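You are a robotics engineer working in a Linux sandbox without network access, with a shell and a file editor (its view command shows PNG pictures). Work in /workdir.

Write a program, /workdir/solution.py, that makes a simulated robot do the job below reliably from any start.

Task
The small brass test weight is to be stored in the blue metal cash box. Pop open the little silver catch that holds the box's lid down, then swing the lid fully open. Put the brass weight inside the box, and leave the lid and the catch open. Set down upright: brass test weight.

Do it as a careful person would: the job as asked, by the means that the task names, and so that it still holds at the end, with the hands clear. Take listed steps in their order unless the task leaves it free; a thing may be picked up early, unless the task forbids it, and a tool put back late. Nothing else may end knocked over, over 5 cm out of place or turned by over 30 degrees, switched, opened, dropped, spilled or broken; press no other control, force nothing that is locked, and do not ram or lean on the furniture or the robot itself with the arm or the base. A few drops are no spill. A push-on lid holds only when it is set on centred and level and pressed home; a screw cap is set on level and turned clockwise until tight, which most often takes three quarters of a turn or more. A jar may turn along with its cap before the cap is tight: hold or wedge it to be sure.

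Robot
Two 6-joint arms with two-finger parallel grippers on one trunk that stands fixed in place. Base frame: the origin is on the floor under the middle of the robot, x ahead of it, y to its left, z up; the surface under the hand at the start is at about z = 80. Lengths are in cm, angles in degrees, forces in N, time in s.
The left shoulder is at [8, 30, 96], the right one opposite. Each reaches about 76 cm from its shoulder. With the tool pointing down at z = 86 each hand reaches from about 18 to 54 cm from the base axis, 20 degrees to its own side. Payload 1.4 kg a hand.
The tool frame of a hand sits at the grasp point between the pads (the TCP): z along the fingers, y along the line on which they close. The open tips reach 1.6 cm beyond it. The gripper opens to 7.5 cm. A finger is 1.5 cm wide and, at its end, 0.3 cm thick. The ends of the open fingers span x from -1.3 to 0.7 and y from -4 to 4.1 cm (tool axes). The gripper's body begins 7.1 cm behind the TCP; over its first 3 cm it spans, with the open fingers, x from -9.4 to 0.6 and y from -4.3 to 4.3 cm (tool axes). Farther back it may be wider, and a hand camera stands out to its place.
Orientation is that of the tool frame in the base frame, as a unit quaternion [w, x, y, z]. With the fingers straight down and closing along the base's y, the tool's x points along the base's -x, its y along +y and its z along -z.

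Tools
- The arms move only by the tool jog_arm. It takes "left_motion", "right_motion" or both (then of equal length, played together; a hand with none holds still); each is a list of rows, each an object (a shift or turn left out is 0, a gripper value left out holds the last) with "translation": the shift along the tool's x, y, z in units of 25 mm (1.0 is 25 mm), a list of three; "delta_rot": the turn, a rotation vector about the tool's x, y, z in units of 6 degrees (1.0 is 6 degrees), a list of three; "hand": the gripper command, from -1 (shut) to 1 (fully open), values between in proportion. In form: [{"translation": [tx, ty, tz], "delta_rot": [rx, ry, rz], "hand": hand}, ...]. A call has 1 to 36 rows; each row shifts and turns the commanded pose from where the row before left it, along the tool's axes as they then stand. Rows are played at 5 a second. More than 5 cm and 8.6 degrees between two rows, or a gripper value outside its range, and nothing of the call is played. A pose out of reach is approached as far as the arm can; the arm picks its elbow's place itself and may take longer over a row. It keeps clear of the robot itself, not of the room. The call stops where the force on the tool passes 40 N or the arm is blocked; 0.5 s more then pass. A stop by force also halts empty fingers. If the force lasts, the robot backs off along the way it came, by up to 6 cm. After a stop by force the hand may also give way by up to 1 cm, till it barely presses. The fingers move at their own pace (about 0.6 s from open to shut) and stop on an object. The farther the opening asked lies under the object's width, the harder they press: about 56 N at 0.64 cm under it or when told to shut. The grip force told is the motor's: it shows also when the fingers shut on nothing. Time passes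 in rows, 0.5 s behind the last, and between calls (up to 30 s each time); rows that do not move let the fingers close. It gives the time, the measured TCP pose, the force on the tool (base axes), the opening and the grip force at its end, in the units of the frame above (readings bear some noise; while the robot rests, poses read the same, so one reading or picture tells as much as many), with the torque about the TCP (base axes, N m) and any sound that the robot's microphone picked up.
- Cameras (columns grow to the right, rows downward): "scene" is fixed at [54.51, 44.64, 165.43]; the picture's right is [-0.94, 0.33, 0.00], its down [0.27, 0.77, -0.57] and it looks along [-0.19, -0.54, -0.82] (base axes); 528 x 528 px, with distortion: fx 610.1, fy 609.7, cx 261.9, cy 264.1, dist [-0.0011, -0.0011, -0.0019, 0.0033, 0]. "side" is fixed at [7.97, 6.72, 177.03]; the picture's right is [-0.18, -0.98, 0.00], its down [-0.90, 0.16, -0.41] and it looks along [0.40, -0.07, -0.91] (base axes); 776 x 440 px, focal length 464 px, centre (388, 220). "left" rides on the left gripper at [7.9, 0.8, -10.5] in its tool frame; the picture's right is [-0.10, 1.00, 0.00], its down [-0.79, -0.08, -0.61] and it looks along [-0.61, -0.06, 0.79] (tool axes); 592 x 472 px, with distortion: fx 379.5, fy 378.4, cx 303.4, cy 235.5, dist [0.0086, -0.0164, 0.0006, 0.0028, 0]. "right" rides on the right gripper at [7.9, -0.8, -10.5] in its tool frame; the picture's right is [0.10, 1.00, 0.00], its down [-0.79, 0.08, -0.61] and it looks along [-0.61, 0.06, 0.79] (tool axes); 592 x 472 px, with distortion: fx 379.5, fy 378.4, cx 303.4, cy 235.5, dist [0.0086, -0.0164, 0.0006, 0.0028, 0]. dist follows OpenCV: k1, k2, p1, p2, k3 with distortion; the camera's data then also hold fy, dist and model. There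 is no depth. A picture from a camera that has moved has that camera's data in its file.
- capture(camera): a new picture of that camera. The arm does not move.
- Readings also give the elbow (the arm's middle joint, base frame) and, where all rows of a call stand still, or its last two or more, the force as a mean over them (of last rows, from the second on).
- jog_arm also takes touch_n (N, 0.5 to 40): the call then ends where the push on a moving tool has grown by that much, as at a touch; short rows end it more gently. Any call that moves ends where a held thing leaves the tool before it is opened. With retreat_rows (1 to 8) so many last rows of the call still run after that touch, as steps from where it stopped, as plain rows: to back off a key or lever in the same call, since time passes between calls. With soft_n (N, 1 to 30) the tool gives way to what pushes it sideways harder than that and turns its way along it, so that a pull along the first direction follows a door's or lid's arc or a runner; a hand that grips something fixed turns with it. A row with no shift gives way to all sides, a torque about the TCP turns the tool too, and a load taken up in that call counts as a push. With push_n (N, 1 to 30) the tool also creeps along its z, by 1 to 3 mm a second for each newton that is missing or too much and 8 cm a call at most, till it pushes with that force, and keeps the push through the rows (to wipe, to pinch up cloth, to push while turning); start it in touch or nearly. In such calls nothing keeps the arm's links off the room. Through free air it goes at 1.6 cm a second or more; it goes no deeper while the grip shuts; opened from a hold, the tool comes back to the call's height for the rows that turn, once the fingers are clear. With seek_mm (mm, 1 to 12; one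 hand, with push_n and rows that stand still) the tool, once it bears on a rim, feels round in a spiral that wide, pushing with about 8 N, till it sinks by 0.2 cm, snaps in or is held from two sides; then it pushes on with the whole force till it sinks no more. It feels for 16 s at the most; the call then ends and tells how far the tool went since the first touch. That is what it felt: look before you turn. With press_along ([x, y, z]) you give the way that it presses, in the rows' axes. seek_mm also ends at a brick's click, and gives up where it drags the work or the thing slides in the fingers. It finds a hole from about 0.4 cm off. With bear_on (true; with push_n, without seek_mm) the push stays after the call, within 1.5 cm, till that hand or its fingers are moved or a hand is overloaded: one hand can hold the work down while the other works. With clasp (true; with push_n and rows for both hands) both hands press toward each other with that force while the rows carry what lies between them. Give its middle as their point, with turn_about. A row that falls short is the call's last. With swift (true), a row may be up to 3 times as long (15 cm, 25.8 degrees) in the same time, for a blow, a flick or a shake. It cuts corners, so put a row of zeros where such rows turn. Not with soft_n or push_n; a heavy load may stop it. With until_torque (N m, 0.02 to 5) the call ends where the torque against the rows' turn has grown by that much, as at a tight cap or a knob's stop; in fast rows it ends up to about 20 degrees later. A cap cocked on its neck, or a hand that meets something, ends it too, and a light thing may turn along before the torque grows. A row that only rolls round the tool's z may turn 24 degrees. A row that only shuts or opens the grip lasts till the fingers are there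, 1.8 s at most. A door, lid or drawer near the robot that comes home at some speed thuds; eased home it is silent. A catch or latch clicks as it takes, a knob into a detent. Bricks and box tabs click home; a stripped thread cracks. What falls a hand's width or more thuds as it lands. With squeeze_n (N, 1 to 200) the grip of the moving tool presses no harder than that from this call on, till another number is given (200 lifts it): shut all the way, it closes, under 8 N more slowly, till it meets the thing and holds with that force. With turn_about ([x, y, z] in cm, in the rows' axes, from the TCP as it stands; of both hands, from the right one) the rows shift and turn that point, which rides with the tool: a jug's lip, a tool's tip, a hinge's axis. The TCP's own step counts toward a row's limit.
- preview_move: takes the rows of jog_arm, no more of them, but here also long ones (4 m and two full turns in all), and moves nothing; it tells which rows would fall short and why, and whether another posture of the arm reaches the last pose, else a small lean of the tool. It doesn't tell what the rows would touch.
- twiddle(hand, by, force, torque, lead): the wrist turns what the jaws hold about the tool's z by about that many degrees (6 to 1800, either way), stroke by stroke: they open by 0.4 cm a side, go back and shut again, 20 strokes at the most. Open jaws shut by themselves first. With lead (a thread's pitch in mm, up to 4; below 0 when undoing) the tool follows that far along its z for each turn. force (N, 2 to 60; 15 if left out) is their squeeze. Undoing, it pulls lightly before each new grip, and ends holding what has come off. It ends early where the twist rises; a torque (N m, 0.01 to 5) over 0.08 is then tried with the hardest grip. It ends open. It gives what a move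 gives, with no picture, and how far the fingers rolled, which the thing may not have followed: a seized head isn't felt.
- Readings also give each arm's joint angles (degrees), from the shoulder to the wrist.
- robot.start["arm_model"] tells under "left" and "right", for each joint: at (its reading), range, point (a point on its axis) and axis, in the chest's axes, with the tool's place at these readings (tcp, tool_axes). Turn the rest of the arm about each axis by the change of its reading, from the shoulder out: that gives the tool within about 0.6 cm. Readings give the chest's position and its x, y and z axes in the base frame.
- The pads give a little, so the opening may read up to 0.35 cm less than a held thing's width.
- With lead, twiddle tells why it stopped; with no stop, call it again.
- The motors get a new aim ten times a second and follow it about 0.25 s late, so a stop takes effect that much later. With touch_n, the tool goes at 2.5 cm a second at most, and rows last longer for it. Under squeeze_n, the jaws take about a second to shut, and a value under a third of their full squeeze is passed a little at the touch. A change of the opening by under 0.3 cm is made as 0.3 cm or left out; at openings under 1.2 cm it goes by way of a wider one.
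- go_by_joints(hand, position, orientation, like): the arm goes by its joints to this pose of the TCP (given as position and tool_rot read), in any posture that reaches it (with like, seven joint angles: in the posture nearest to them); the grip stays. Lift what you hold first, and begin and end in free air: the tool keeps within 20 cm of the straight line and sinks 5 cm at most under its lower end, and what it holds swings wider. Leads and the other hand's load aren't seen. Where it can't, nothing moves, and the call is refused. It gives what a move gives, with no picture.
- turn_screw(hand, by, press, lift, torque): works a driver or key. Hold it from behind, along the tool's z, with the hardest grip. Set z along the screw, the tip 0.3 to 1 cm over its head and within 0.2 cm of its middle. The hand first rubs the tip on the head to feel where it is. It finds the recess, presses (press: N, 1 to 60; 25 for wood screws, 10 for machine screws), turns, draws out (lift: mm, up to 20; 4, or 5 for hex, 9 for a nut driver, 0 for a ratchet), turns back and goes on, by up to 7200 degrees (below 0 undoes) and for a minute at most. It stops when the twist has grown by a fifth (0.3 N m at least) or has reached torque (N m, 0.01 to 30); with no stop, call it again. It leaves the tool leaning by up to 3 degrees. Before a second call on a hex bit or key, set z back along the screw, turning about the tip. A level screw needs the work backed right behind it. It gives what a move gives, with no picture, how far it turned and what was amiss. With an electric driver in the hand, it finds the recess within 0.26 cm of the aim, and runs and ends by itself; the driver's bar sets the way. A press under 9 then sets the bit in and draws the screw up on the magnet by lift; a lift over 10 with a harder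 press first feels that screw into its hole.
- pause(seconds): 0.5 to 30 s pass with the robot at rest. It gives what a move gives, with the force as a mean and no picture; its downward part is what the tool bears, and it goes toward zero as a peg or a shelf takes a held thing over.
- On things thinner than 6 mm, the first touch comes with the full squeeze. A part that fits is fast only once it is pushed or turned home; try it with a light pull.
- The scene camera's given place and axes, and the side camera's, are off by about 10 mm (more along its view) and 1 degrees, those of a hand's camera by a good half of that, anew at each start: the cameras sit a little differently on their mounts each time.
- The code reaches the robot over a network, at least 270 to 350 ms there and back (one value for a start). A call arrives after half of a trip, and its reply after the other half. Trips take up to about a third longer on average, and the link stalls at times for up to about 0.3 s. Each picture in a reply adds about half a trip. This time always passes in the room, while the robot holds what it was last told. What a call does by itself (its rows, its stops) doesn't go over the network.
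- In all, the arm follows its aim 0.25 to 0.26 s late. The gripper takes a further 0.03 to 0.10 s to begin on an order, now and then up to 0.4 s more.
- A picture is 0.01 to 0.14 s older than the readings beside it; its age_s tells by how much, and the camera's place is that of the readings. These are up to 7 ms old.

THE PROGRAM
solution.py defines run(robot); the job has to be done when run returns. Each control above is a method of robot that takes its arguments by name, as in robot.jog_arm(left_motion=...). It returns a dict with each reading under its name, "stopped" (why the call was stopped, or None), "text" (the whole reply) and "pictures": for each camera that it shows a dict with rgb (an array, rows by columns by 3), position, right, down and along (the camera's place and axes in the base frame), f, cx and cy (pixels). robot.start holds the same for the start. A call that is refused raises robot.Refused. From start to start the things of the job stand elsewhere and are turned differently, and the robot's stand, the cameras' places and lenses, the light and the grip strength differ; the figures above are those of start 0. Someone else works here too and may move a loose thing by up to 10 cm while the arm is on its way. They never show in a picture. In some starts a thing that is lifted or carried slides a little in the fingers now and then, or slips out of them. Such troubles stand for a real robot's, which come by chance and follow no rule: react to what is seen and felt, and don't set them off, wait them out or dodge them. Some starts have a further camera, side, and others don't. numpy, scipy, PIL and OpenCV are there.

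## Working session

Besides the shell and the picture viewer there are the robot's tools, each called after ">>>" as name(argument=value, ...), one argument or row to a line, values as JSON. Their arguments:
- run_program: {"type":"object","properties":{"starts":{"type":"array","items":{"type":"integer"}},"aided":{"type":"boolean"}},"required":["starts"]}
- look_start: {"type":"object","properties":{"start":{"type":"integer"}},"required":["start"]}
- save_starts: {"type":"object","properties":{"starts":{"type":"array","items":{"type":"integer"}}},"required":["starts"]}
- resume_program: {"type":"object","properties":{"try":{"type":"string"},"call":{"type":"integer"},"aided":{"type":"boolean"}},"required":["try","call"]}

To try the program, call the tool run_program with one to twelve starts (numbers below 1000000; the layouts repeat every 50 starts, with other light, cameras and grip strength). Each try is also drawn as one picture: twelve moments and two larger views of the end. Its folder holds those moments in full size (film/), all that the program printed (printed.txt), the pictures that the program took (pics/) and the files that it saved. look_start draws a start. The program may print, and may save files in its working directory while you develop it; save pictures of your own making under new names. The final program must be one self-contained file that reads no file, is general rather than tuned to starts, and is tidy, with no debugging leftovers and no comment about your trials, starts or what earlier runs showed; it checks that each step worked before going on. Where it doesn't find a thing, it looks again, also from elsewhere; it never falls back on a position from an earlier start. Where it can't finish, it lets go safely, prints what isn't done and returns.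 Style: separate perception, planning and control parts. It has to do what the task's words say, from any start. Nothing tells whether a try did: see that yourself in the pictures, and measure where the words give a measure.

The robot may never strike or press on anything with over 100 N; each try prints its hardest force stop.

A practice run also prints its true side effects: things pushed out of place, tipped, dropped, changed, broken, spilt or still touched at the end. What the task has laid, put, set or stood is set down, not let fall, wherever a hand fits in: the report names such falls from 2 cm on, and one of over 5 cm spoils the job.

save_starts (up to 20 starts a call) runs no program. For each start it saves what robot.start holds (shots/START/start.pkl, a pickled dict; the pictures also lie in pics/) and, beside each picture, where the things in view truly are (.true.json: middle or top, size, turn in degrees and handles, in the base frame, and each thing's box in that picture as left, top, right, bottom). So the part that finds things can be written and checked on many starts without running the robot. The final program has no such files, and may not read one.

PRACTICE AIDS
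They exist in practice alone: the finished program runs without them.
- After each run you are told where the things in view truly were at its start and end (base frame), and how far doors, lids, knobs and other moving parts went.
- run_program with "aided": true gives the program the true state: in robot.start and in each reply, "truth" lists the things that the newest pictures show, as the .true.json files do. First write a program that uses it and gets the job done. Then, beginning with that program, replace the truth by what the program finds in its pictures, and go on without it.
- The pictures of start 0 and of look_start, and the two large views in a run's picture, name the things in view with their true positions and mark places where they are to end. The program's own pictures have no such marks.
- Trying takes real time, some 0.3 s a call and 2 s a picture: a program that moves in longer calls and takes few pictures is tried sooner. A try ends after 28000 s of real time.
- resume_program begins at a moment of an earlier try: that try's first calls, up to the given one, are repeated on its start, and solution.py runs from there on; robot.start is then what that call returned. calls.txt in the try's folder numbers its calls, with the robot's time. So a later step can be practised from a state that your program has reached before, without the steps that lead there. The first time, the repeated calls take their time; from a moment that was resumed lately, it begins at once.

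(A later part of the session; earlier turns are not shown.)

```bash
cd /workdir && cat src/b_perception.py
```

```text
# ======================================================================================
# Perception
# ======================================================================================

TABLE = 80.0
# One finger's outline as its hand camera sees it, from the pad's plane: back edge, then slanted edge.
FINGER_OUTLINE = (np.array([(0.65, 2.38, -6.68), (0.68, 2.34, -4.94), (0.67, 0.75, -1.11), (0.70, 0.26, 1.55)]),
                  np.array([(0.68, 0.0, 1.55), (-0.40, 0.0, 1.55), (-1.70, 0.02, 0.21), (-5.76, 0.31, -4.19)]))


def camera_pose(picture):
    axes = np.stack([picture["right"], picture["down"], picture["along"]], 1)
    return pose(Rotation.from_matrix(axes).as_matrix(), picture["position"])


class View:
    """A picture with its camera. Points are given in the camera's frame unless a pose comes with them."""

    def __init__(self, picture, name):
        self.name, self.rgb, self.frame = name, np.asarray(picture["rgb"]), camera_pose(picture)
        self.focal = np.array([picture["f"], picture.get("fy", picture["f"])], float)
        self.centre = np.array([picture["cx"], picture["cy"]], float)
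        self.distortion = np.array(picture.get("dist", np.zeros(5)), float)
        self.size = np.array(self.rgb.shape[1::-1])
        self.colour = np.log(cv2.GaussianBlur(self.rgb.astype(np.float32), (0, 0), 0.8) + 16.0)
        self.blue = self.colour[..., 2] - 0.7 * self.colour[..., 0] - 0.3 * self.colour[..., 1]
        self.free = np.ones(self.rgb.shape[:2], np.uint8)

    def project(self, points, T=None):
        points = points if T is None else apply(T, points)
        depth = points[..., 2:]
        x, y = np.moveaxis(np.clip(points[..., :2] / np.maximum(depth, 0.5), -20, 20), -1, 0)
        k1, k2, p1, p2, k3 = self.distortion
        r = np.minimum(x * x + y * y, 1.5)
        gain = 1 + r * (k1 + r * (k2 + r * k3))
        near = r < 1.5
        bent = np.stack([x * gain + near * (2 * p1 * x * y + p2 * (r + 2 * x * x)),
                         y * gain + near * (p1 * (r + 2 * y * y) + 2 * p2 * x * y)], -1)
        return bent * self.focal + self.centre

    def rays(self, pixels):
        """Directions in the camera's frame."""
        matrix = np.array([[self.focal[0], 0, self.centre[0]], [0, self.focal[1], self.centre[1]], [0, 0, 1]])
        flat = cv2.undistortPoints(np.asarray(pixels, float).reshape(-1, 1, 2), matrix, self.distortion)[:, 0]
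        return unit(np.c_[flat, np.ones(len(flat))]).reshape(np.shape(pixels)[:-1] + (3,))

    def nearest(self, image, pixels):
        index = np.clip(np.rint(pixels), 0, self.size - 1).astype(np.intp)
        return image[index[..., 1], index[..., 0]]

    def shows(self, pixels):
        inside = ((pixels > 2) & (pixels < self.size - 3)).all(-1)
        return inside & (self.nearest(self.free, pixels) > 0)

    def smooth(self, pixels):
        where = [pixels[..., 1], pixels[..., 0]]
        return np.stack([map_coordinates(self.colour[..., c], where, order=1, mode="nearest") for c in range(3)], -1)

    def fill(self, image, points, value):
        """Paints the convex outline of some points."""
        hull = cv2.convexHull(np.rint(self.project(points) * 16).astype(np.int32))
        cv2.fillConvexPoly(image, hull, value, shift=4)

    def cover_spheres(self, centres, radii):
        for centre, radius in zip(centres, radii):
            if centre[2] > radius + 1.0:
                pixel = self.project(centre)
                cv2.circle(self.free, tuple(int(v) for v in pixel), int(radius * self.focal[0] / centre[2]) + 1, 0, -1)

    def cover_hand(self, mount, width):
        """Masks the gripper that carries this camera."""
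        back = inverse(mount)
        for sign in (-1, 1):
            sections = [[(x, sign * (width / 2 + y), z) for x in (slant, FINGER_BACK) for y in (-0.1, thick)]
                        for z, slant, thick in FINGER]
            for near, far in zip(sections, sections[1:]):
                self.fill(self.free, apply(back, near + far), 0)
        self.fill(self.free, apply(back, grid((-9.4, 0.9), (-max(4.4, width / 2 + 2.4), max(4.4, width / 2 + 2.4)),
                                              (-10.0, -6.8))), 0)
        self.free = cv2.erode(self.free, np.ones((9, 9), np.uint8))


class Outline:
    """Sample points on the edges of a model, each with its edge's direction and a step into the part."""

    def __init__(self, points, along, inward, rim):
        self.points, self.along, self.inward, self.rim = points, along, inward, rim

    def __len__(self):
        return len(self.points)

    def pick(self, chosen):
        return Outline(self.points[chosen], self.along[chosen], self.inward[chosen], self.rim[chosen])

    def plus(self, other):
        return Outline(np.r_[self.points, other.points], np.r_[self.along, other.along],
                       np.r_[self.inward, other.inward], np.r_[self.rim, other.rim])

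    def in_picture(self, view, T):
        """Pixels of the points, and unit normals that point out of the part."""
        pixels = view.project(self.points, T)
        along = unit(view.project(self.points + 0.05 * self.along, T) - pixels)
        normals = along[..., ::-1] * (-1, 1)
        inward = view.project(self.points + 0.05 * self.inward, T) - pixels
        return pixels, np.where((normals * inward).sum(-1, keepdims=True) > 0, -normals, normals)


def block_outline(blocks, eye, spacing, hiders=()):
    """The edges of blocks that an eye sees; `rim` marks those with nothing of the blocks behind them."""
    found = [np.zeros((0, 10))]
    for block in blocks:
        local, R = at(inverse(block.frame), eye) - block.middle, block.frame[:3, :3]
        for a, sb, sc in itertools.product(range(3), (-1, 1), (-1, 1)):
            b, c = (a + 1) % 3, (a + 2) % 3
            facing = int(local[b] * sb > block.half[b]) + int(local[c] * sc > block.half[c])
            count = round(2 * block.half[a] / spacing)
            if facing and count:
                points = np.zeros((count, 3))
                points[:, a] = ((np.arange(count) + 0.5) / count * 2 - 1) * block.half[a]
                points[:, b], points[:, c] = sb * block.half[b], sc * block.half[c]
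                inward = -sb * R[:, b] - sc * R[:, c]
                found.append(np.c_[apply(block.frame, points + block.middle), np.tile(R[:, a], (count, 1)),
                                   np.tile(inward, (count, 1)), np.full(count, facing == 1)])
    table = np.concatenate(found)
    outline = Outline(table[:, :3], table[:, 3:6], table[:, 6:9], table[:, 9] > 0)
    hidden = np.zeros(len(outline), bool)
    beyond = eye + 3.0 * (outline.points - 0.1 * outline.inward - eye)
    for block in tuple(blocks) + tuple(hiders):
        hidden |= block.grown(-0.03).hides(eye, outline.points)
    for block in blocks:
        outline.rim &= ~block.hides(eye, beyond)
    return outline.pick(~hidden)


def find_edges(view, pixels, normals, reach):
    """The strongest colour step within `reach` pixels along each normal: its offset and its size."""
    steps = np.arange(-reach - 1.0, reach + 1.01, 0.5)
    profile = view.smooth(pixels[:, None] + steps[:, None] * normals[:, None])
    size = norm(profile[:, 4:] - profile[:, :-4])
    best = np.clip((size * (1 - 0.35 * (steps[2:-2] / reach) ** 2)).argmax(1), 1, size.shape[1] - 2)
    before, peak, after = (size[np.arange(len(best)), best + k] for k in (-1, 0, 1))
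    fraction = np.clip((before - after) / np.minimum(before + after - 2 * peak, -1e-6) / 2, -1, 1)
    return steps[2:-2][best] + 0.5 * fraction, np.where(peak >= np.maximum(before, after) * 0.9, peak, 0.0)


def align(view, outline, place, x, spread, reaches=(5, 3, 2, 2)):
    """Fits the numbers x, of which `place` makes the outline's pose, to the picture's edges.

    The prior of x is 0 with the given spread. Returns x, its covariance, and how surely each
    point of the outline lies on an edge.
    """
    x = np.array(x, float)
    for reach in reaches:
        pixels, normals = outline.in_picture(view, place(x))
        offsets, sizes = find_edges(view, pixels, normals, reach)
        trust = view.shows(pixels) * np.clip((sizes - 0.04) / 0.12, 0, 1)
        targets = pixels + offsets[:, None] * normals
        for _ in range(3):
            tried = view.project(outline.points, place(x + np.r_[[np.zeros(len(x))], 1e-3 * np.eye(len(x))]))
            errors = ((tried - targets) * normals).sum(-1)
            slopes = (errors[1:] - errors[0]) / 1e-3
            weights = trust / (1 + (errors[0] / (0.35 * reach)) ** 2) / 10.0
            information = (slopes * weights) @ slopes.T + np.diag(1.0 / spread ** 2)
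            x -= np.linalg.solve(information, slopes @ (weights * errors[0]) + x / spread ** 2)
    return x, np.linalg.inv(information), trust * (np.abs(errors[0]) < 1.3)


def calibrate_mount(views, mount, width):
    """Where a hand camera truly sits, from the fingers in its pictures. Returns the pose and its support."""
    rows = []
    for sign, (edge, inward) in itertools.product((-1, 1), zip(FINGER_OUTLINE, (-Y, Y))):
        for a, b in zip(edge, edge[1:]):
            count = max(4, round(3.5 * norm(b - a)))
            for share in (np.arange(count) + 0.5) / count:
                if (a + share * (b - a))[2] > -5.6:
                    row = np.array([a + share * (b - a) + width / 2 * Y, unit(b - a), inward])
                    rows.append(row * (1, sign, 1))
    points, along, inward = np.moveaxis(np.array(rows), 1, 0)
    outline = Outline(points, along, inward, np.ones(len(points), bool))

    def place(x):
        return inverse(nudge(mount, x, mount[:3, 3]))

    shifts = np.c_[grid(*[np.arange(-2.1, 2.11, 0.15)] * 3), np.zeros((29 ** 3, 3))]
    sparse = outline.pick(slice(None, None, 3))
    best = (mount, 0.0)
    for view in views:
        normals = 4.0 * sparse.in_picture(view, inverse(mount))[1]
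        pixels = view.project(sparse.points, place(shifts))
        light = view.colour[..., 2]
        step = view.nearest(light, pixels + normals) - view.nearest(light, pixels - normals)
        x = shifts[np.clip(step, -0.3, 0.5).sum(-1).argmax()]
        x, _, on_edge = align(view, outline, place, x, np.array([0.6] * 3 + [0.4] * 3), (7, 5, 3, 2, 2))
        if on_edge.mean() > best[1]:
            best = (inverse(place(x)), on_edge.mean())
    return best


def box_blocks(lid):
    """The box's big parts at a lid angle."""
    return (SHUT_BOX,) if lid < 1.0 else (BODY, LID.moved(lid_frame(lid)))


def box_fittings(lid, catch=None):
    """The box's small silver parts; the catch is among them where its angle is known."""
    parts = [block.moved(lid_frame(lid)) for block in (TAB, PIN)]
    return tuple(parts + ([] if catch is None else [block.moved(catch_frame(catch)) for block in CATCH]))


def edge_steps(view, outline, T, gap):
    """For poses T and the outline's points: the colour step across it, the gain in blue, and whether it is in view."""
    pixels, normals = outline.in_picture(view, T)
    inner, outer = pixels - gap * normals, pixels + gap * normals
    step = np.clip(norm(view.nearest(view.colour, inner) - view.nearest(view.colour, outer)) / 0.4, 0, 1)
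    bluer = np.clip((view.nearest(view.blue, inner) - view.nearest(view.blue, outer)) / 0.2, -0.5, 1)
    return step, bluer, view.shows(inner) & view.shows(outer)


def box_contrast(view, outline, T, gap):
    """How well the poses T put the box's outline between blue and less blue, and its creases on steps."""
    step, bluer, shown = edge_steps(view, outline, T, gap)
    return np.where(shown, np.where(outline.rim, 0.75 * bluer + 0.25 * step, 0.5 * step), 0.25).mean(-1)


def fitting_contrast(view, outline, T, gap):
    """How well the poses T put the outline of silver parts on colour steps."""
    step, _, shown = edge_steps(view, outline, T, gap)
    return np.where(shown, step, 0.4).sum(-1) / max(len(outline), 12)


def edge_support(view, outline, T, reach=1.5):
    """The share of an outline's points in view that lie on an edge, and how many are in view."""
    pixels, normals = outline.in_picture(view, T)
    shown = view.shows(pixels)
    if not shown.any():
        return 0.0, 0
    _, sizes = find_edges(view, pixels[shown], normals[shown], reach)
    return float(np.clip((sizes - 0.05) / 0.25, 0, 1).mean()), int(shown.sum())


def distinct(candidates, scores, count, apart):
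    """The best candidates that differ by more than `apart` in some number."""
    kept = []
    for index in np.argsort(-scores)[:3000]:
        if all((np.abs(candidates[index] - other) > apart).any() for other in kept):
            kept.append(candidates[index])
            if len(kept) == count:
                break
    return np.array(kept)


class BoxFit:
    """A pose of the box in a camera's frame, and the change of the camera's pose that gives it."""

    def __init__(self, relative, change, covariance, support, contrast, detail):
        self.relative, self.change, self.covariance = relative, change, covariance
        self.support, self.contrast, self.detail = support, contrast, detail
        self.quality = support + contrast + detail

    def is_good(self):
        return self.support > 0.5 and self.contrast > 0.2 and self.detail > 0.35 and self.quality > 1.4


def fit_box(view, camera, covariance, lid, fittings=()):
    """Finds the box in a picture, from a guess of the camera's pose in the box's frame and its covariance."""
    root, blocks = np.linalg.cholesky(covariance), box_blocks(lid)

    def place(x):
        return inverse(nudge(camera, x @ root.T, BODY.middle))

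    def outlines_at(x, spacing):
        eye = inverse(place(x))[:3, 3]
        return block_outline(blocks, eye, spacing, fittings), block_outline(fittings, eye, spacing / 3, blocks)

    random = np.random.default_rng(1)
    big, small = outlines_at(np.zeros(6), 2.4)
    scale = view.focal[0] / max(norm(camera[:3, 3]), 15.0)
    crowd = random.normal(size=(3000, 6)) * 1.4
    for gap, width in ((1.0, 0.35), (0.7, 0.2), (0.45, 0.12), (0.3, 0.07), (0.2, 0.04)):
        poses = place(crowd)
        scores = (box_contrast(view, big, poses, max(2.0, gap * scale)) - 0.003 * (crowd ** 2).sum(-1)
                  + 0.4 * fitting_contrast(view, small, poses, max(1.5, 0.3 * gap * scale)))
        parents = crowd[np.argsort(-scores)[:int(200 * gap)]]
        crowd = parents[random.integers(len(parents), size=1200)] + random.normal(size=(1200, 6)) * width
    fits = []
    for x in np.r_[distinct(parents, -np.arange(len(parents)), 4, 0.25), [np.zeros(6)]]:
        big, small = outlines_at(x, 0.6)
        x, spread, on_edge = align(view, big.plus(small.pick(small.rim)), place, x, np.ones(6), (8, 5, 3, 2, 2))
        shown = view.shows(view.project(big.points, place(x))).sum()
        detail, count = edge_support(view, small, place(x))
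        fits.append(BoxFit(place(x), root @ x, root @ spread @ root.T,
                           on_edge[:len(big)].sum() / max(shown, 0.25 * len(big)), box_contrast(view, big, place(x), 3.0),
                           (detail * count + 0.55 * 20) / (count + 20)))
    return max(fits, key=lambda fit: fit.quality)


def search_box(view, camera, lid):
    """Looks all over the counter for the box. Returns its pose there, and the fit."""
    places = grid(np.arange(20.0, 95.0, 1.5), np.arange(-55.0, 55.0, 1.5), (TABLE,))
    back = inverse(camera)
    core = view.project(places[:, None] + grid((-4, 0, 4), (-4, 0, 4), (6,)), back)
    blue = np.where(view.shows(core), view.nearest(view.blue, core), 0.0).mean(-1)
    places = places[np.argsort(-blue)[:500]]
    guesses, scores = [], []
    for yaw in np.arange(0.0, 180.0 if lid < 1.0 else 360.0, 6.0):
        boxes = pose(turn(Z, yaw), places)
        outline = block_outline(box_blocks(lid), at(inverse(boxes[0]), camera[:3, 3]), 3.0)
        guesses.append(np.c_[places, np.full(len(places), yaw)])
        scores.append(box_contrast(view, outline, back @ boxes, 1.2 * view.focal[0] / norm(camera[:3, 3] - places[0])))
    covariance = np.diag([1.6, 1.6, 1.2, 1.0, 1.0, 5.0]) ** 2
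    fits = [fit_box(view, inverse(pose(turn(Z, guess[3]), guess[:3])) @ camera, covariance, lid)
            for guess in distinct(np.concatenate(guesses), np.concatenate(scores), 4, np.array([3, 3, 1, 15]))]
    fit = max(fits, key=lambda fit: fit.quality)
    box = camera @ fit.relative
    return pose(turn(Z, heading(box)), (box[0, 3], box[1, 3], TABLE)), fit


def facing_evidence(view, relative):
    """Above 0 where the tab and the catch show on the side that the pose calls the front."""
    votes = []
    for T in (relative, relative @ pose(turn(Z, 180.0))):
        parts = [edge_support(view, block_outline(blocks, inverse(T)[:3, 3], 0.25, (SHUT_BOX,)), T)
                 for blocks in ((TAB,), (HOOK_BAR, WING))]
        votes.append(sum((share - 0.35) * min(1.0, count / 25) for share, count in parts))
    return votes[0] - votes[1]


CATCH_ANGLES = np.arange(0.0, CATCH_OPEN + 1, 2.0)


def catch_evidence(view, relative, lid):
    """How well the picture agrees with each of CATCH_ANGLES."""
    eye = inverse(relative)[:3, 3]
    others = box_blocks(lid) + box_fittings(lid)
    known = view.project(block_outline(others, eye, 0.04).points, relative)
    taken = np.ones(view.free.shape, np.uint8)
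    taken[tuple(np.clip(np.rint(known), 0, view.size - 1).astype(int).T[::-1])] = 0
    taken = cv2.distanceTransform(taken, cv2.DIST_L2, 3) < 2.5
    shifts = grid(*[np.arange(-3.0, 3.1, 1.0)] * 2)
    evidence = []
    for angle in CATCH_ANGLES:
        outline = block_outline([block.moved(catch_frame(angle)) for block in (HOOK_ARM, HOOK_BAR, WING)], eye, 0.12,
                                others + (HUB.moved(catch_frame(angle)),))
        pixels, normals = outline.in_picture(view, relative)
        counts = view.shows(pixels) & ~view.nearest(taken, pixels)
        pixels = pixels + shifts[:, None]
        across, along = (norm(view.nearest(view.colour, pixels + step) - view.nearest(view.colour, pixels - step))
                         for step in (1.3 * normals, 1.3 * normals[:, ::-1] * (-1, 1)))
        across = np.clip((across - along) / 0.25, 0, 1)
        scores = ((across - 0.25) * counts * np.where(outline.rim, 1.0, 0.5)).sum(-1) * 0.12
        evidence.append((scores - 0.04 * (shifts ** 2).sum(-1)).max())
    return np.array(evidence)


class Tracker:
    """A Kalman filter over the box's place, the errors of the arms' readings and those of the fixed cameras."""

    ARM_SPREAD = (0.4, 0.8, 0.6, 1.8, 1.0, 2.0, 0.5, 0.4, 0.5, 0.4, 0.6, 0.1)
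    ARM_DRIFT = np.array([0.0, 0.0, 0.0, 0.4, 0.3, 0.4, 0.15, 0.15, 0.15, 0.0, 0.0, 0.0])
    CAMERA_SPREAD = (1.0, 1.0, 1.3, 0.8, 0.8, 0.8)
    FIT_ERROR = np.array([0.03, 0.03, 0.03, 0.12, 0.12, 0.12])

    def __init__(self, arms, fixed):
        self.arms, self.fixed, self.mounts, self.last_joints = arms, fixed, {}, {}
        spreads, self.slots = [1.0, 1.0, 1.0], {"box": slice(0, 3)}
        for name in list(arms) + list(fixed):
            spread = self.ARM_SPREAD if name in arms else self.CAMERA_SPREAD
            self.slots[name] = slice(len(spreads), len(spreads) + len(spread))
            spreads += spread
        self.state, self.covariance = np.zeros(len(spreads)), np.diag(spreads) ** 2

    def box(self, state=None):
        x, y, yaw = (self.state if state is None else state)[:3]
        return pose(turn(Z, yaw), (x, y, TABLE))

    def arm(self, side, state=None):
        return self.arms[side].corrected((self.state if state is None else state)[self.slots[side]].copy())

    def camera(self, name, joints=None, state=None):
        if name in self.arms:
            return self.arm(name, state).tool(joints) @ self.mounts[name]
        errors = (self.state if state is None else state)[self.slots[name]]
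        return nudge(self.fixed[name], errors, self.fixed[name][:3, 3])

    def loosen(self, name, spread):
        self.covariance[self.slots[name], self.slots[name]] += np.diag(spread) ** 2

    def put_box(self, box, spread=(2.0, 2.0, 3.0)):
        self.state[:3] = box[0, 3], box[1, 3], heading(box)
        self.covariance[:3, :] = self.covariance[:, :3] = 0.0
        self.loosen("box", spread)

    def observe(self, view, joints, lids, catch=None, doubt=(0.0, 0.0, 0.0)):
        """Fits the box at some lid angles, and takes in the best fit if it is good. Returns it and its lid angle.

        `doubt` tells how far the box may have been moved meanwhile.
        """
        name = view.name
        if name in self.arms:
            moved = norm(joints - self.last_joints.get(name, joints))
            self.loosen(name, self.ARM_DRIFT * min(1.0, 0.2 + moved / 60))
            self.last_joints[name] = joints
        covariance = self.covariance.copy()
        covariance[:3, :3] += np.diag(doubt) ** 2
        states = self.state + np.r_[[np.zeros(len(self.state))], 1e-3 * np.eye(len(self.state))]
        cameras = np.array([inverse(self.box(state)) @ self.camera(name, joints, state) for state in states])
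        changes = cameras[1:] @ inverse(cameras[0])
        slopes = np.c_[at(changes, BODY.middle) - BODY.middle, rotation_vector(changes[:, :3, :3])].T / 1e-3
        expected = slopes @ covariance @ slopes.T + np.diag(self.FIT_ERROR) ** 2
        fit, lid = max(((fit_box(view, cameras[0], expected, lid, box_fittings(lid, catch)), lid) for lid in lids),
                       key=lambda pair: pair[0].quality)
        if fit.is_good():
            gain = covariance @ slopes.T @ np.linalg.inv(expected)
            self.state += gain @ fit.change
            self.covariance = covariance - gain @ (expected - fit.covariance) @ gain.T
        return fit, lid
```

```bash
cd /workdir && cat src/c_planning.py src/d_catch.py src/e_lid.py
```

```text
# ======================================================================================
# Planning
# ======================================================================================

CHEST = Block((-12, -42, 70), (14, 42, 88))
DOWN = np.diag([-1.0, 1.0, -1.0])
HOPELESS = -1000.0


def attitude(numbers):
    """Tool rotations from a tilt away from straight down (two numbers) and a roll."""
    numbers = np.asarray(numbers, float)
    return rotation(numbers[..., :3] * (1, 1, 0)) @ DOWN @ turn(Z, numbers[..., 2])


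def scatter(count, *ranges):
    low, high = np.array(ranges, float).T
    return np.random.default_rng(count).uniform(low, high, (count, len(ranges)))


def evolve(judge, seeds, spread, rounds=6, size=240):
    """Improves the best of the seeds by random changes. Returns the best numbers and their score."""
    random = np.random.default_rng(0)
    crowd, scores = seeds, judge(seeds)
    for number in range(rounds):
        best = np.argsort(-scores)[:max(3, size // (6 + 4 * number))]
        changes = random.normal(size=(size, crowd.shape[1])) * spread * 0.15 ** (number / rounds)
        children = crowd[random.choice(best, size)] + changes * (random.random(changes.shape) < 0.6)
        crowd, scores = np.r_[crowd[best], children], np.r_[scores[best], judge(children)]
    return crowd[scores.argmax()], scores.max()


def reward(slack, plenty):
    """0 for plenty of slack, -1 for none, and steeply less where slack is missing."""
    share = np.minimum(np.asarray(slack, float) / plenty, 1.0)
    return np.where(share > 0, -(1 - share) ** 2, -1 + 20 * share)


def reachable_first(room, judge, limit=600, rank=None):
    """Scores from a costly judge, which only gets the indices of some candidates that are within reach."""
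    scores = HOPELESS + room
    chosen = np.flatnonzero(room > 0)
    chosen = (chosen if rank is None else chosen[np.argsort(rank[chosen])])[:limit]
    if len(chosen):
        scores[chosen] = np.maximum(judge(chosen), HOPELESS / 2)
    return scores


class Space:
    """What an arm has to keep clear of: the counter, some blocks, and the other arm's spheres."""

    def __init__(self, blocks, spheres=None):
        self.blocks, self.spheres = tuple(blocks), spheres

    def plus(self, blocks):
        return Space(self.blocks + tuple(blocks), self.spheres)

    def distance(self, points):
        gaps = points[..., 2] - TABLE
        for block in self.blocks + (CHEST,):
            gaps = np.minimum(gaps, block.distance(points))
        if self.spheres is not None:
            centres, radii = self.spheres
            flat = points.reshape(-1, 3)
            near = np.flatnonzero(((flat > centres.min(0) - 14) & (flat < centres.max(0) + 14)).all(-1))
            apart = np.full(len(flat), 8.0)
            apart[near] = (cdist(flat[near], centres) - radii).min(-1, initial=8.0)
            gaps = np.minimum(gaps, apart.reshape(gaps.shape))
        return gaps

    def gaps(self, arm, q, width):
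        """Clearance of the fingers, and of the rest of the arm."""
        centres, radii = arm.spheres(q, width)
        return split_gaps(self.distance(centres), radii)


def split_gaps(distances, radii):
    fingers = int((radii == 0).sum())
    return distances[..., :fingers].min(-1), (distances[..., fingers:] - radii[fingers:]).min(-1)


def shop_blocks(depth, box):
    """Where the shop's own things stand: tall ones along the back of the counter, low ones nearer on the left."""
    back = max(depth + 16.5, apply(box, BODY.corners())[:, 0].max() + 5.0)
    return [Block((back, -150, 70), (200, 150, 200)), Block((depth + 6.0, box[1, 3] + 15.0, 70), (200, 150, 89))]


def stand_off(arm, box, hover, space, width, distance=4.5):
    """The shift, in the box's frame, that takes a pose farthest into the open."""
    shifts = distance * unit(scatter(200, (-1, 1), (-1, 1), (-0.2, 1)))
    q, room = arm.solve(box @ shifted(hover, shifts[:, None] * np.array([[0.15], [0.4], [0.7], [1.0]])))
    gaps = np.minimum(*space.gaps(arm, q, width))
    return shifts[(gaps[:, -1] + 3 * np.minimum(gaps.min(-1), 1.0) + np.minimum(room.min(-1), 3.0)).argmax()]


def plan_route(arm, start, goal, space, width, load=None, margin=3.0):
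    """Tool poses on a smooth, free way between two joint vectors, or None.

    `load` holds the spheres of what is carried, in the tool's frame.
    """
    def curve(bends, count):
        t = np.linspace(0, 1, count)[:, None]
        bends = bends.reshape(-1, 2, 1, 6)
        return start + t * (goal - start) + 4 * t * (1 - t) * ((1 - t) * bends[:, 0] + t * bends[:, 1])

    def clearance(q):
        gaps = np.minimum(*space.gaps(arm, q, width))
        if load is not None:
            gaps = np.minimum(gaps, (space.distance(apply(arm.tool(q), load[:, :3])) - load[:, 3]).min(-1))
        return gaps

    first, last = clearance(np.array([start, goal]))

    def rate(bends, count):
        q = curve(bends, count)
        steps = norm(np.diff(arm.tool(q)[..., :3, 3], axis=-2)) + 0.05 * norm(np.diff(q, axis=-2))
        gone = np.c_[np.zeros(len(q)), np.cumsum(steps, -1)]
        need = np.minimum(margin, np.minimum(first + 0.25 * gone, last + 0.25 * (gone[:, -1:] - gone)))
        room = np.minimum(q - arm.limits[:, 0], arm.limits[:, 1] - q).min(-1)
        room = np.minimum(room, 0.3 * (q[..., 2] - arm.straight))
        room = room - np.minimum(2.0, np.minimum(room[:, :1], room[:, -1:]))
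        return np.minimum(np.minimum(clearance(q) - need, room).min(-1), 0.0), gone[:, -1]

    def judge(bends):
        missing, length = rate(bends, 22)
        return 40 * missing - length

    bends = np.zeros(12)
    if rate(bends, 60)[0][0] < -0.1:
        spread = np.tile([25.0, 35.0, 30.0, 35.0, 30.0, 20.0], 2)
        random = np.random.default_rng(2)
        seeds = (np.tile(random.normal(size=(300, 6)), 2) + 0.5 * random.normal(size=(300, 12))) * spread
        bends, _ = evolve(judge, seeds * random.uniform(0.2, 1.0, (300, 1)), 0.4 * spread, rounds=7, size=70)
    missing, length = rate(bends, 80)
    if missing[0] < -0.4 * margin:
        return None
    return arm.tool(curve(bends, max(2, math.ceil(length[0] / 0.7)))[0, 1:])


def in_sight(lens, cameras, points, hiders):
    """For camera poses (n) and points (m): whether each shows, clear of the picture's edge and the fingers."""
    pixels = lens.project(points, inverse(cameras))
    seen = lens.shows(pixels) & ((pixels > 25) & (pixels < lens.size - 25)).all(-1)
    for block in hiders:
        seen &= ~block.hides(cameras[:, None, :3, 3], points)
    return seen


def plan_look(arm, lens, mount, points, hiders, distance, near, loyalty, space, width, margin=4.0):
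    """Joints from which the hand camera sees most of the points from about a distance, or None.

    Each degree by which the joints differ from `near` costs `loyalty`; seeing all points is worth 6.
    """
    middle = points.mean(0)

    def cameras_of(numbers):
        R = attitude(numbers) @ mount[:3, :3]
        ray = unit(np.c_[numbers[:, 4:6], np.ones(len(numbers))])
        return holding(R, ray * numbers[:, 3:4], middle)

    def judge(numbers):
        cameras = cameras_of(numbers)
        q, room = arm.solve(cameras @ inverse(mount))
        change = norm((q - near) * (1, 1, 1, 1, 1, 0.6))

        def score(chosen):
            seen = in_sight(lens, cameras[chosen], points, hiders).mean(-1)
            gaps = np.minimum(*space.gaps(arm, q[chosen], width))
            steep = np.minimum(unit(cameras[chosen, :3, 3] - middle)[:, 2], 0.6)
            return (6 * seen + reward(gaps - margin, 2.0) + 0.5 * reward(room[chosen] - 3, 10.0) + 1.5 * steep
                    - 4 * np.log(np.maximum(numbers[chosen, 3], 1) / distance) ** 2 - loyalty * change[chosen])
        return reachable_first(room, score, rank=change * loyalty + np.arange(len(room)) % 7 / 3)

    seeds = scatter(20000, (-85, 85), (-95, 60), (-180, 180), (0.8 * distance, 1.6 * distance), (-0.4, 0.4), (-0.45, 0.1))
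    numbers, _ = evolve(judge, seeds, np.array([12, 12, 20, 4, 0.12, 0.12]))
    q, room = arm.solve(cameras_of(numbers[None])[0] @ inverse(mount))
    return q if room > 1 and min(space.gaps(arm, q, width)) > margin - 1 else None


# ---- The catch ----

class CatchModel:
    """Tells how far fingers that move past the shut box turn its catch."""

    ANGLES = np.linspace(0.0, CATCH_OPEN, 31)
    LOW, CELL, SHAPE = np.array([-5.0, -11.0, 2.6]), 0.1, np.array([72, 36, 66])
    LONGEST_JUMP = 4

    def __init__(self):
        cells = self.LOW + self.CELL * grid(*[np.arange(n) + 0.5 for n in self.SHAPE])
        self.blocked = np.zeros(len(cells), np.int32)
        for bit, angle in enumerate(self.ANGLES):
            for block in CATCH:
                self.blocked[block.moved(catch_frame(angle)).distance(cells) < 0] |= 1 << bit
        self.blocked[np.minimum(SHUT_BOX.distance(cells), PIN.distance(cells)) < 0.04] = (1 << len(self.ANGLES)) - 1

    def push(self, angle, rotations, places):
        """The catch's angle after each of the places (..., steps, 3) of the TCP, and whether the tool gets there."""
        skin = np.rint(SKIN @ np.swapaxes(rotations, -1, -2) / self.CELL).astype(np.int32)
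        places = np.floor((places - self.LOW) / self.CELL).astype(np.int32)
        index = np.full(places.shape[:-2], round(angle / self.ANGLES[1]))
        going, angles, reached = np.ones(index.shape, bool), [], []
        for step in range(places.shape[-2]):
            cell = 0
            for axis, size in enumerate(self.SHAPE):
                cell = cell * int(size) + np.clip(skin[..., axis] + places[..., step, axis, None], 0, int(size) - 1)
            free = (~np.bitwise_or.reduce(self.blocked[cell], -1) & ((1 << len(self.ANGLES)) - 1)) >> index
            jump = np.log2(np.maximum(free & -free, 1)).astype(int)
            going = going & (free > 0) & (jump <= (self.LONGEST_JUMP if step else 0))
            index = index + jump * going
            angles.append(self.ANGLES[index])
            reached.append(going)
        return np.stack(angles, -1), np.stack(reached, -1)

    def follow(self, angle, poses):
        """The catch's angle after the tool has gone through some poses."""
        for T in np.concatenate([line(A, B, 0.15) for A, B in zip(poses, poses[1:])]):
            cells = np.clip((apply(T, SKIN) - self.LOW) / self.CELL, 0, self.SHAPE - 1).astype(int)
            blocked = self.blocked[np.ravel_multi_index(cells.T, self.SHAPE)]
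            blocked = np.bitwise_or.reduce(blocked[blocked != (1 << len(self.ANGLES)) - 1])
            index = round(angle / self.ANGLES[1])
            free = [k for k in range(index, len(self.ANGLES)) if not blocked >> k & 1] + [len(self.ANGLES) - 1]
            if free[0] - index <= self.LONGEST_JUMP:
                angle = self.ANGLES[free[0]]
        return angle


class Stroke:
    """A straight push of the shut fingers on the catch, in the box's frame."""

    def __init__(self, side, start, way, length, angle, score):
        self.side, self.start, self.way, self.length, self.angle, self.score = side, start, way, length, angle, score
        self.hover = shifted(start, -HOVER * way)


HOVER = 1.5
WOBBLES = 0.22 * np.r_[[np.zeros(3)], grid((-1, 1), (-1, 1), (-1, 1))]


def plan_stroke(model, arm, box, angle, space, now):
    """The push that turns the catch farthest from this angle, even if the fingers are a little off."""
    travel, goal = np.arange(-2.1, 4.0, 0.15), CATCH_OPEN if angle > 22 else 40.0

    def strokes(numbers):
        return holding(box[:3, :3].T @ attitude(numbers), TIP, numbers[:, 3:6]), unit(numbers[:, 6:])

    def outcome(T, way):
        places = T[:, None, None, :3, 3] + WOBBLES[:, None] + travel[:, None] * way[:, None, None]
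        angles, reached = model.push(angle, T[:, None, :3, :3], places)
        angles = np.minimum(angles, goal)
        useful = np.where(reached & (angles < angles[..., -1:]), travel + 0.15, travel[0]).max(-1)
        return angles, np.minimum(np.quantile(useful, 0.8, axis=1) + 0.2, travel[-1])

    def judge(numbers):
        T, way = strokes(numbers)
        room = np.minimum(*(arm.solve(box @ shifted(T, s * way))[1] for s in (travel[0] - HOVER, 1.0)))

        def score(chosen):
            angles, end = outcome(T[chosen], way[chosen])
            marks = np.stack([np.full(len(chosen), travel[0] - HOVER), end + 0.5], 1)
            q, ends = arm.solve(box @ shifted(T[chosen, None], marks[..., None] * way[chosen, None]))
            fingers, rest = space.gaps(arm, q, 0.0)
            effort = np.maximum(angles[..., 3:] - angles[..., :-3] - 11.0, 0).sum(-1).mean(-1) / 3
            spread = (angles.std(1) * np.gradient(angles.mean(1), axis=-1)).sum(-1) / (goal - angle + 5)
            gain = 0.6 * angles[..., -1].mean(-1) + 0.4 * angles[..., -1].min(-1) - goal
            return ((gain - effort * (0.25 + 0.5 * norm(way[chosen, :2])) - spread) / 4
                    + 2 * reward(np.minimum(ends.min(-1), room[chosen]) - 2, 8.0)
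                    + 2 * reward(rest.min(-1) - 0.7, 1.5) + 2 * reward(fingers[:, 0] - 0.5, 1.0)
                    - 0.006 * norm(q[:, 0] - now))
        return reachable_first(room - 2, score, 700)

    random = np.random.default_rng(0)
    turns = scatter(30000, (-75, 75), (-85, 45), (-180, 180))
    pointing = attitude(turns)[:, :, 2] @ box[:3, :3]
    turns, pointing = turns[pointing[:, 1] > -0.6], pointing[pointing[:, 1] > -0.6]
    results = []
    for spot in ((0.7, -8.6, 8.5), (0.4, -9.9, 6.0)):
        spots = at(catch_frame(angle), spot) + 0.35 * random.normal(size=turns.shape)
        slope = np.radians(random.uniform(0.7 * angle - 10, 25 + angle, len(turns)))
        ways = np.c_[-np.cos(slope), np.minimum(pointing[:, 1], 0) * np.sin(slope), -np.sin(slope)]
        seeds = np.c_[turns, spots, unit(ways) + 0.12 * random.normal(size=turns.shape)]
        results.append(evolve(judge, seeds, np.array([10, 10, 20] + [0.35] * 3 + [0.15] * 3), rounds=8, size=130))
    numbers, score = max(results, key=lambda result: result[1])
    T, way = strokes(numbers[None])
    angles, end = outcome(T, way)
    return Stroke(arm.side, shifted(T[0], travel[0] * way[0]), way[0], end[0] - travel[0], angles[0, :, -1], score)


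# ---- The lid ----

SWING_END = 102.0
PAD = np.array([(x, 0.0, z) for z in np.arange(TIP[2], -1.5, -0.15)
                for x in np.arange(FINGER_BACK, np.interp(-z, -FINGER[:, 0], FINGER[:, 1]) - 0.05, -0.15)])


class Swing:
    """A way to open the lid, in the box's frame.

    The tool goes from `hover` to path[0], along the path and on to `leave`. With an `opening`,
    it pinches the tab, which is then `held` wide; without, its shut fingers lift the lid by the pin.
    """

    def __init__(self, side, hover, path, angles, leave, opening, held, score):
        self.side, self.hover, self.path, self.angles, self.leave = side, hover, path, angles, leave
        self.opening, self.held, self.score = opening, held, score


def swing_gaps(arm, q, width, box, angles, space):
    """Clearance of the fingers from the lid and from all else, and of the rest of the arm from anything."""
    centres, radii = arm.spheres(q, width)
    fingers, rest = split_gaps(space.distance(centres), radii)
    on_lid, beside_lid = split_gaps(LID.distance(apply(inverse(box @ lid_frame(angles)), centres)), radii)
    return on_lid, fingers, np.minimum(rest, beside_lid)


def plan_pinch(arm, box, space, now):
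    """The best way to swing the lid by its tab: held by its faces, or by its ends, about which it can turn."""
    def swings(numbers, spin, angles):
        by_ends = spin % 180 != 0
        R = turn(Z, spin) @ rotation(numbers[:, :3] * (1, 0, 1)) @ DOWN @ turn(Y, numbers[:, 1])
        heights = PAD @ R[:, 2].T
        heights -= heights.min(0)
        weights = np.clip((1.6 - heights) / 0.3, 0, 1)
        weights /= weights.sum(0)
        local = weights.T @ PAD
        spot = np.c_[TAB.middle[0] + np.clip(numbers[:, 3], -1.6, 1.6) * (not by_ends),
                     np.full(len(R), TAB.middle[1]), TAB.low[2] + 0.4 + (weights * heights).sum(0)]
        share = angles / SWING_END
        pivot = (numbers[:, 4:5] * share + numbers[:, 5:6] * 4 * share * (1 - share)) * by_ends
        path = lid_frame(angles) @ holding(turn(X, pivot) @ R[:, None], local[:, None], spot[:, None])
        hover = shifted(path[:, 0], 3.0 * unit(Z - R[:, :, 2]))
        leave = path[:, -1] @ pose(p=-4.0 * Z)
        return np.concatenate([hover[:, None], path, leave[:, None]], 1), pivot

    def judge_of(spin, held, opening):
        angles = np.linspace(0, SWING_END, 9)

        def judge(numbers):
            path, pivot = swings(numbers, spin, angles)
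            q, room = arm.solve(box @ path)

            def score(chosen):
                lids = np.r_[0, angles, LID_OPEN]
                on_lid, fingers, rest = swing_gaps(arm, q[chosen], held, box, lids, space)
                askew = norm(numbers[chosen][:, [0, 2]])
                return (2 * reward(room[chosen].min(-1) - 1.5, 8.0) + 2 * reward(rest.min(-1) - 0.7, 1.8)
                        + reward(np.minimum(on_lid, fingers).min(-1) + 0.05, 0.3) - (askew / 9) ** 2
                        - 0.008 * np.abs(np.diff(pivot[chosen])).sum(-1) - 0.001 * norm(q[chosen, 0] - now))
            return reachable_first(room.min(-1) - 1.5, score, 250)
        return judge

    best = None
    for spin, held, opening in ((0, 0.8, 3.4), (180, 0.8, 3.4), (90, 5.0, FULL_WIDTH), (270, 5.0, FULL_WIDTH)):
        seeds = scatter(1500, (-5, 5), (-70, 70), (-5, 5), (-1.6, 1.6), (-10, 110), (-20, 20))
        numbers, score = evolve(judge_of(spin, held, opening), seeds, np.array([3, 8, 3, 0.8, 12, 8]), size=70)
        if best is None or score > best.score:
            angles = np.linspace(0, SWING_END, 52)
            path = swings(numbers[None], spin, angles)[0][0]
            best = Swing(arm.side, path[0], path[1:-1], angles, path[-1], opening, held, score)
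    return best


def lid_resting_on(points):
    """The angle at which the lid rests on points (..., n, 3), and how far under it they reach."""
    y, z = HINGE[1] - points[..., 1], points[..., 2] - HINGE[2]
    radius = np.hypot(y, z)
    depth = np.minimum(HINGE[1] - LID.low[1] - radius, LID.high[0] - np.abs(points[..., 0]))
    angles = np.degrees(np.arctan2(z, y) + (HINGE[2] - LID.low[2]) / np.maximum(radius, 1.0))
    return np.where(depth > 0, angles, 0.0).max(-1), depth.max(-1)


def plan_prise(arm, box, catch, space, now):
    """The best way to lift the lid with the fingertips under its pin, slip under its edge and push it over."""
    tips = np.r_[SKIN[::3], finger_points(0.0)[:, :3]]
    catch_blocks = [block.moved(catch_frame(catch)) for block in CATCH]

    def swings(numbers, steps):
        """Steps from -2 to -1 lift the pin, on to 0 they slip under the lid, and on to 1 they swing it."""
        R = box[:3, :3].T @ attitude(numbers)
        skin = (SKIN - TIP) @ np.swapaxes(R, -1, -2)
        tip = np.c_[numbers[:, 3], BODY.low[1] - 0.05 - skin[..., 1].max(-1), np.zeros(len(R))]
        skin = skin + tip[:, None]
        under = np.minimum(PIN.high[0] + 0.15 - np.abs(skin[..., 0]), skin[..., 1] - PIN.low[1] + 0.2)
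        tip[:, 2] = PIN.low[2] - 0.45 - np.where(under > 0, skin[..., 2], 0.0).max(-1)
        radius = np.hypot(HINGE[1] - tip[:, 1:2], tip[:, 2:] - HINGE[2])
        first = np.degrees(np.arctan2(tip[:, 2:] - HINGE[2], HINGE[1] - tip[:, 1:2]))
        lifted = np.clip(numbers[:, 4:5], 2.0, 9.0)
        slipped, share = np.clip(steps + 1, 0, 1), np.clip(steps, 0, 1)
        spins = (numbers[:, None, 7:10] * share[:, None] + numbers[:, None, 10:13] * (4 * share * (1 - share))[:, None])
        R = rotation(spins) @ R[:, None]
        x = tip[:, :1] + numbers[:, 5:6] * share
        radius = radius - numbers[:, 6:7] * slipped

        def poses(last):
            polar = np.radians(first + (lifted - first) * np.clip(steps + 2, 0, 1) + 8.0 * slipped
                               + (last - lifted - 8.0) * share)
            return holding(R, TIP, np.stack([x, HINGE[1] - radius * np.cos(polar), HINGE[2] + radius * np.sin(polar)], -1))

        path = poses(2 * SWING_END - lid_resting_on(apply(poses(SWING_END)[:, -1], tips))[0][:, None])
        hover = shifted(path[:, 0], -3.0 * Y)
        leave = shifted(path[:, -1], 3.5 * unit(-path[:, -1, :3, 2] - Y))
        return np.concatenate([hover[:, None], path, leave[:, None]], 1), skin

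    steps = np.array([-2, -1, -0.67, -0.33, 0, 0.15, 0.3, 0.5, 0.7, 0.85, 1.0])

    def judge(numbers):
        path, skin = swings(numbers, steps)
        q, room = arm.solve(box @ path)

        def score(chosen):
            angles, depth = lid_resting_on(apply(path[chosen], tips))
            angles[:, 2] = np.clip(numbers[chosen, 4], 2.0, 9.0)
            angles[:, -1] = LID_OPEN
            _, fingers, rest = swing_gaps(arm, q[chosen], 0.0, box, angles, space)
            near = apply(path[chosen, :2], SKIN)
            beside = np.min([block.distance(near) for block in catch_blocks], 0).min((-1, -2))
            overlap = np.min([np.minimum(0.9 - np.abs(skin[chosen, :, 0] + shift), skin[chosen, :, 1] - PIN.low[1]).max(-1)
                              for shift in (-0.7, 0.7)], 0)
            slope = np.degrees(np.arcsin(-path[chosen, 1, 2, 2]))
            ahead = np.diff(angles[:, 2:-1]).min(-1)
            return (2 * reward(room[chosen].min(-1) - 1.5, 8.0) + 2 * reward(rest.min(-1) - 0.7, 1.8)
                    + reward(fingers[:, 3:].min(-1), 0.6) + 2 * reward(beside + 0.2, 0.7) + 2 * reward(overlap - 0.3, 0.55)
                    + 2 * reward(depth[:, 5:-1].min(-1) - 1.5, 1.2) + reward(ahead + 0.5, 1.0)
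                    - (np.maximum(slope - 5, 0) / 20) ** 2 - 0.004 * norm(numbers[chosen, 7:])
                    - 0.02 * np.abs(numbers[chosen, 5]) - 0.001 * norm(q[chosen, 0] - now))
        return reachable_first(room.min(-1) - 1.5, score, 400)

    turns = scatter(120000, (-100, 100), (-100, 100), (-180, 180))
    R = attitude(turns)
    turns = turns[(np.abs(R[:, 2, 2] + 0.25) < 0.3) & (R[:, :, 2] @ box[:3, 1] > -0.1) & (np.abs(R[:, 2, 1]) > 0.6)]
    turns = turns[arm.solve(holding(attitude(turns), TIP, at(box, (0, -8.5, 6.5))))[1] > 1.5][:1200]
    if not len(turns):
        return None
    seeds = np.c_[turns, scatter(len(turns), (-0.5, 0.8), (4, 7), (-8, 8), (2.5, 4), *[(-25, 25)] * 3, *[(-4, 4)] * 3)]
    spread = np.array([6, 6, 10, 0.3, 1, 2, 0.4] + [10] * 3 + [5] * 3)
    numbers, score = evolve(judge, seeds, spread, rounds=12, size=110)
    path = swings(numbers[None], np.r_[np.linspace(-2, 0, 13)[:-1], np.linspace(0, 1, 41)])[0][0]
    return Swing(arm.side, path[0], path[1:-1], lid_resting_on(apply(path[1:-1], tips))[0], path[-1], 0.0, 0.0, score)
```

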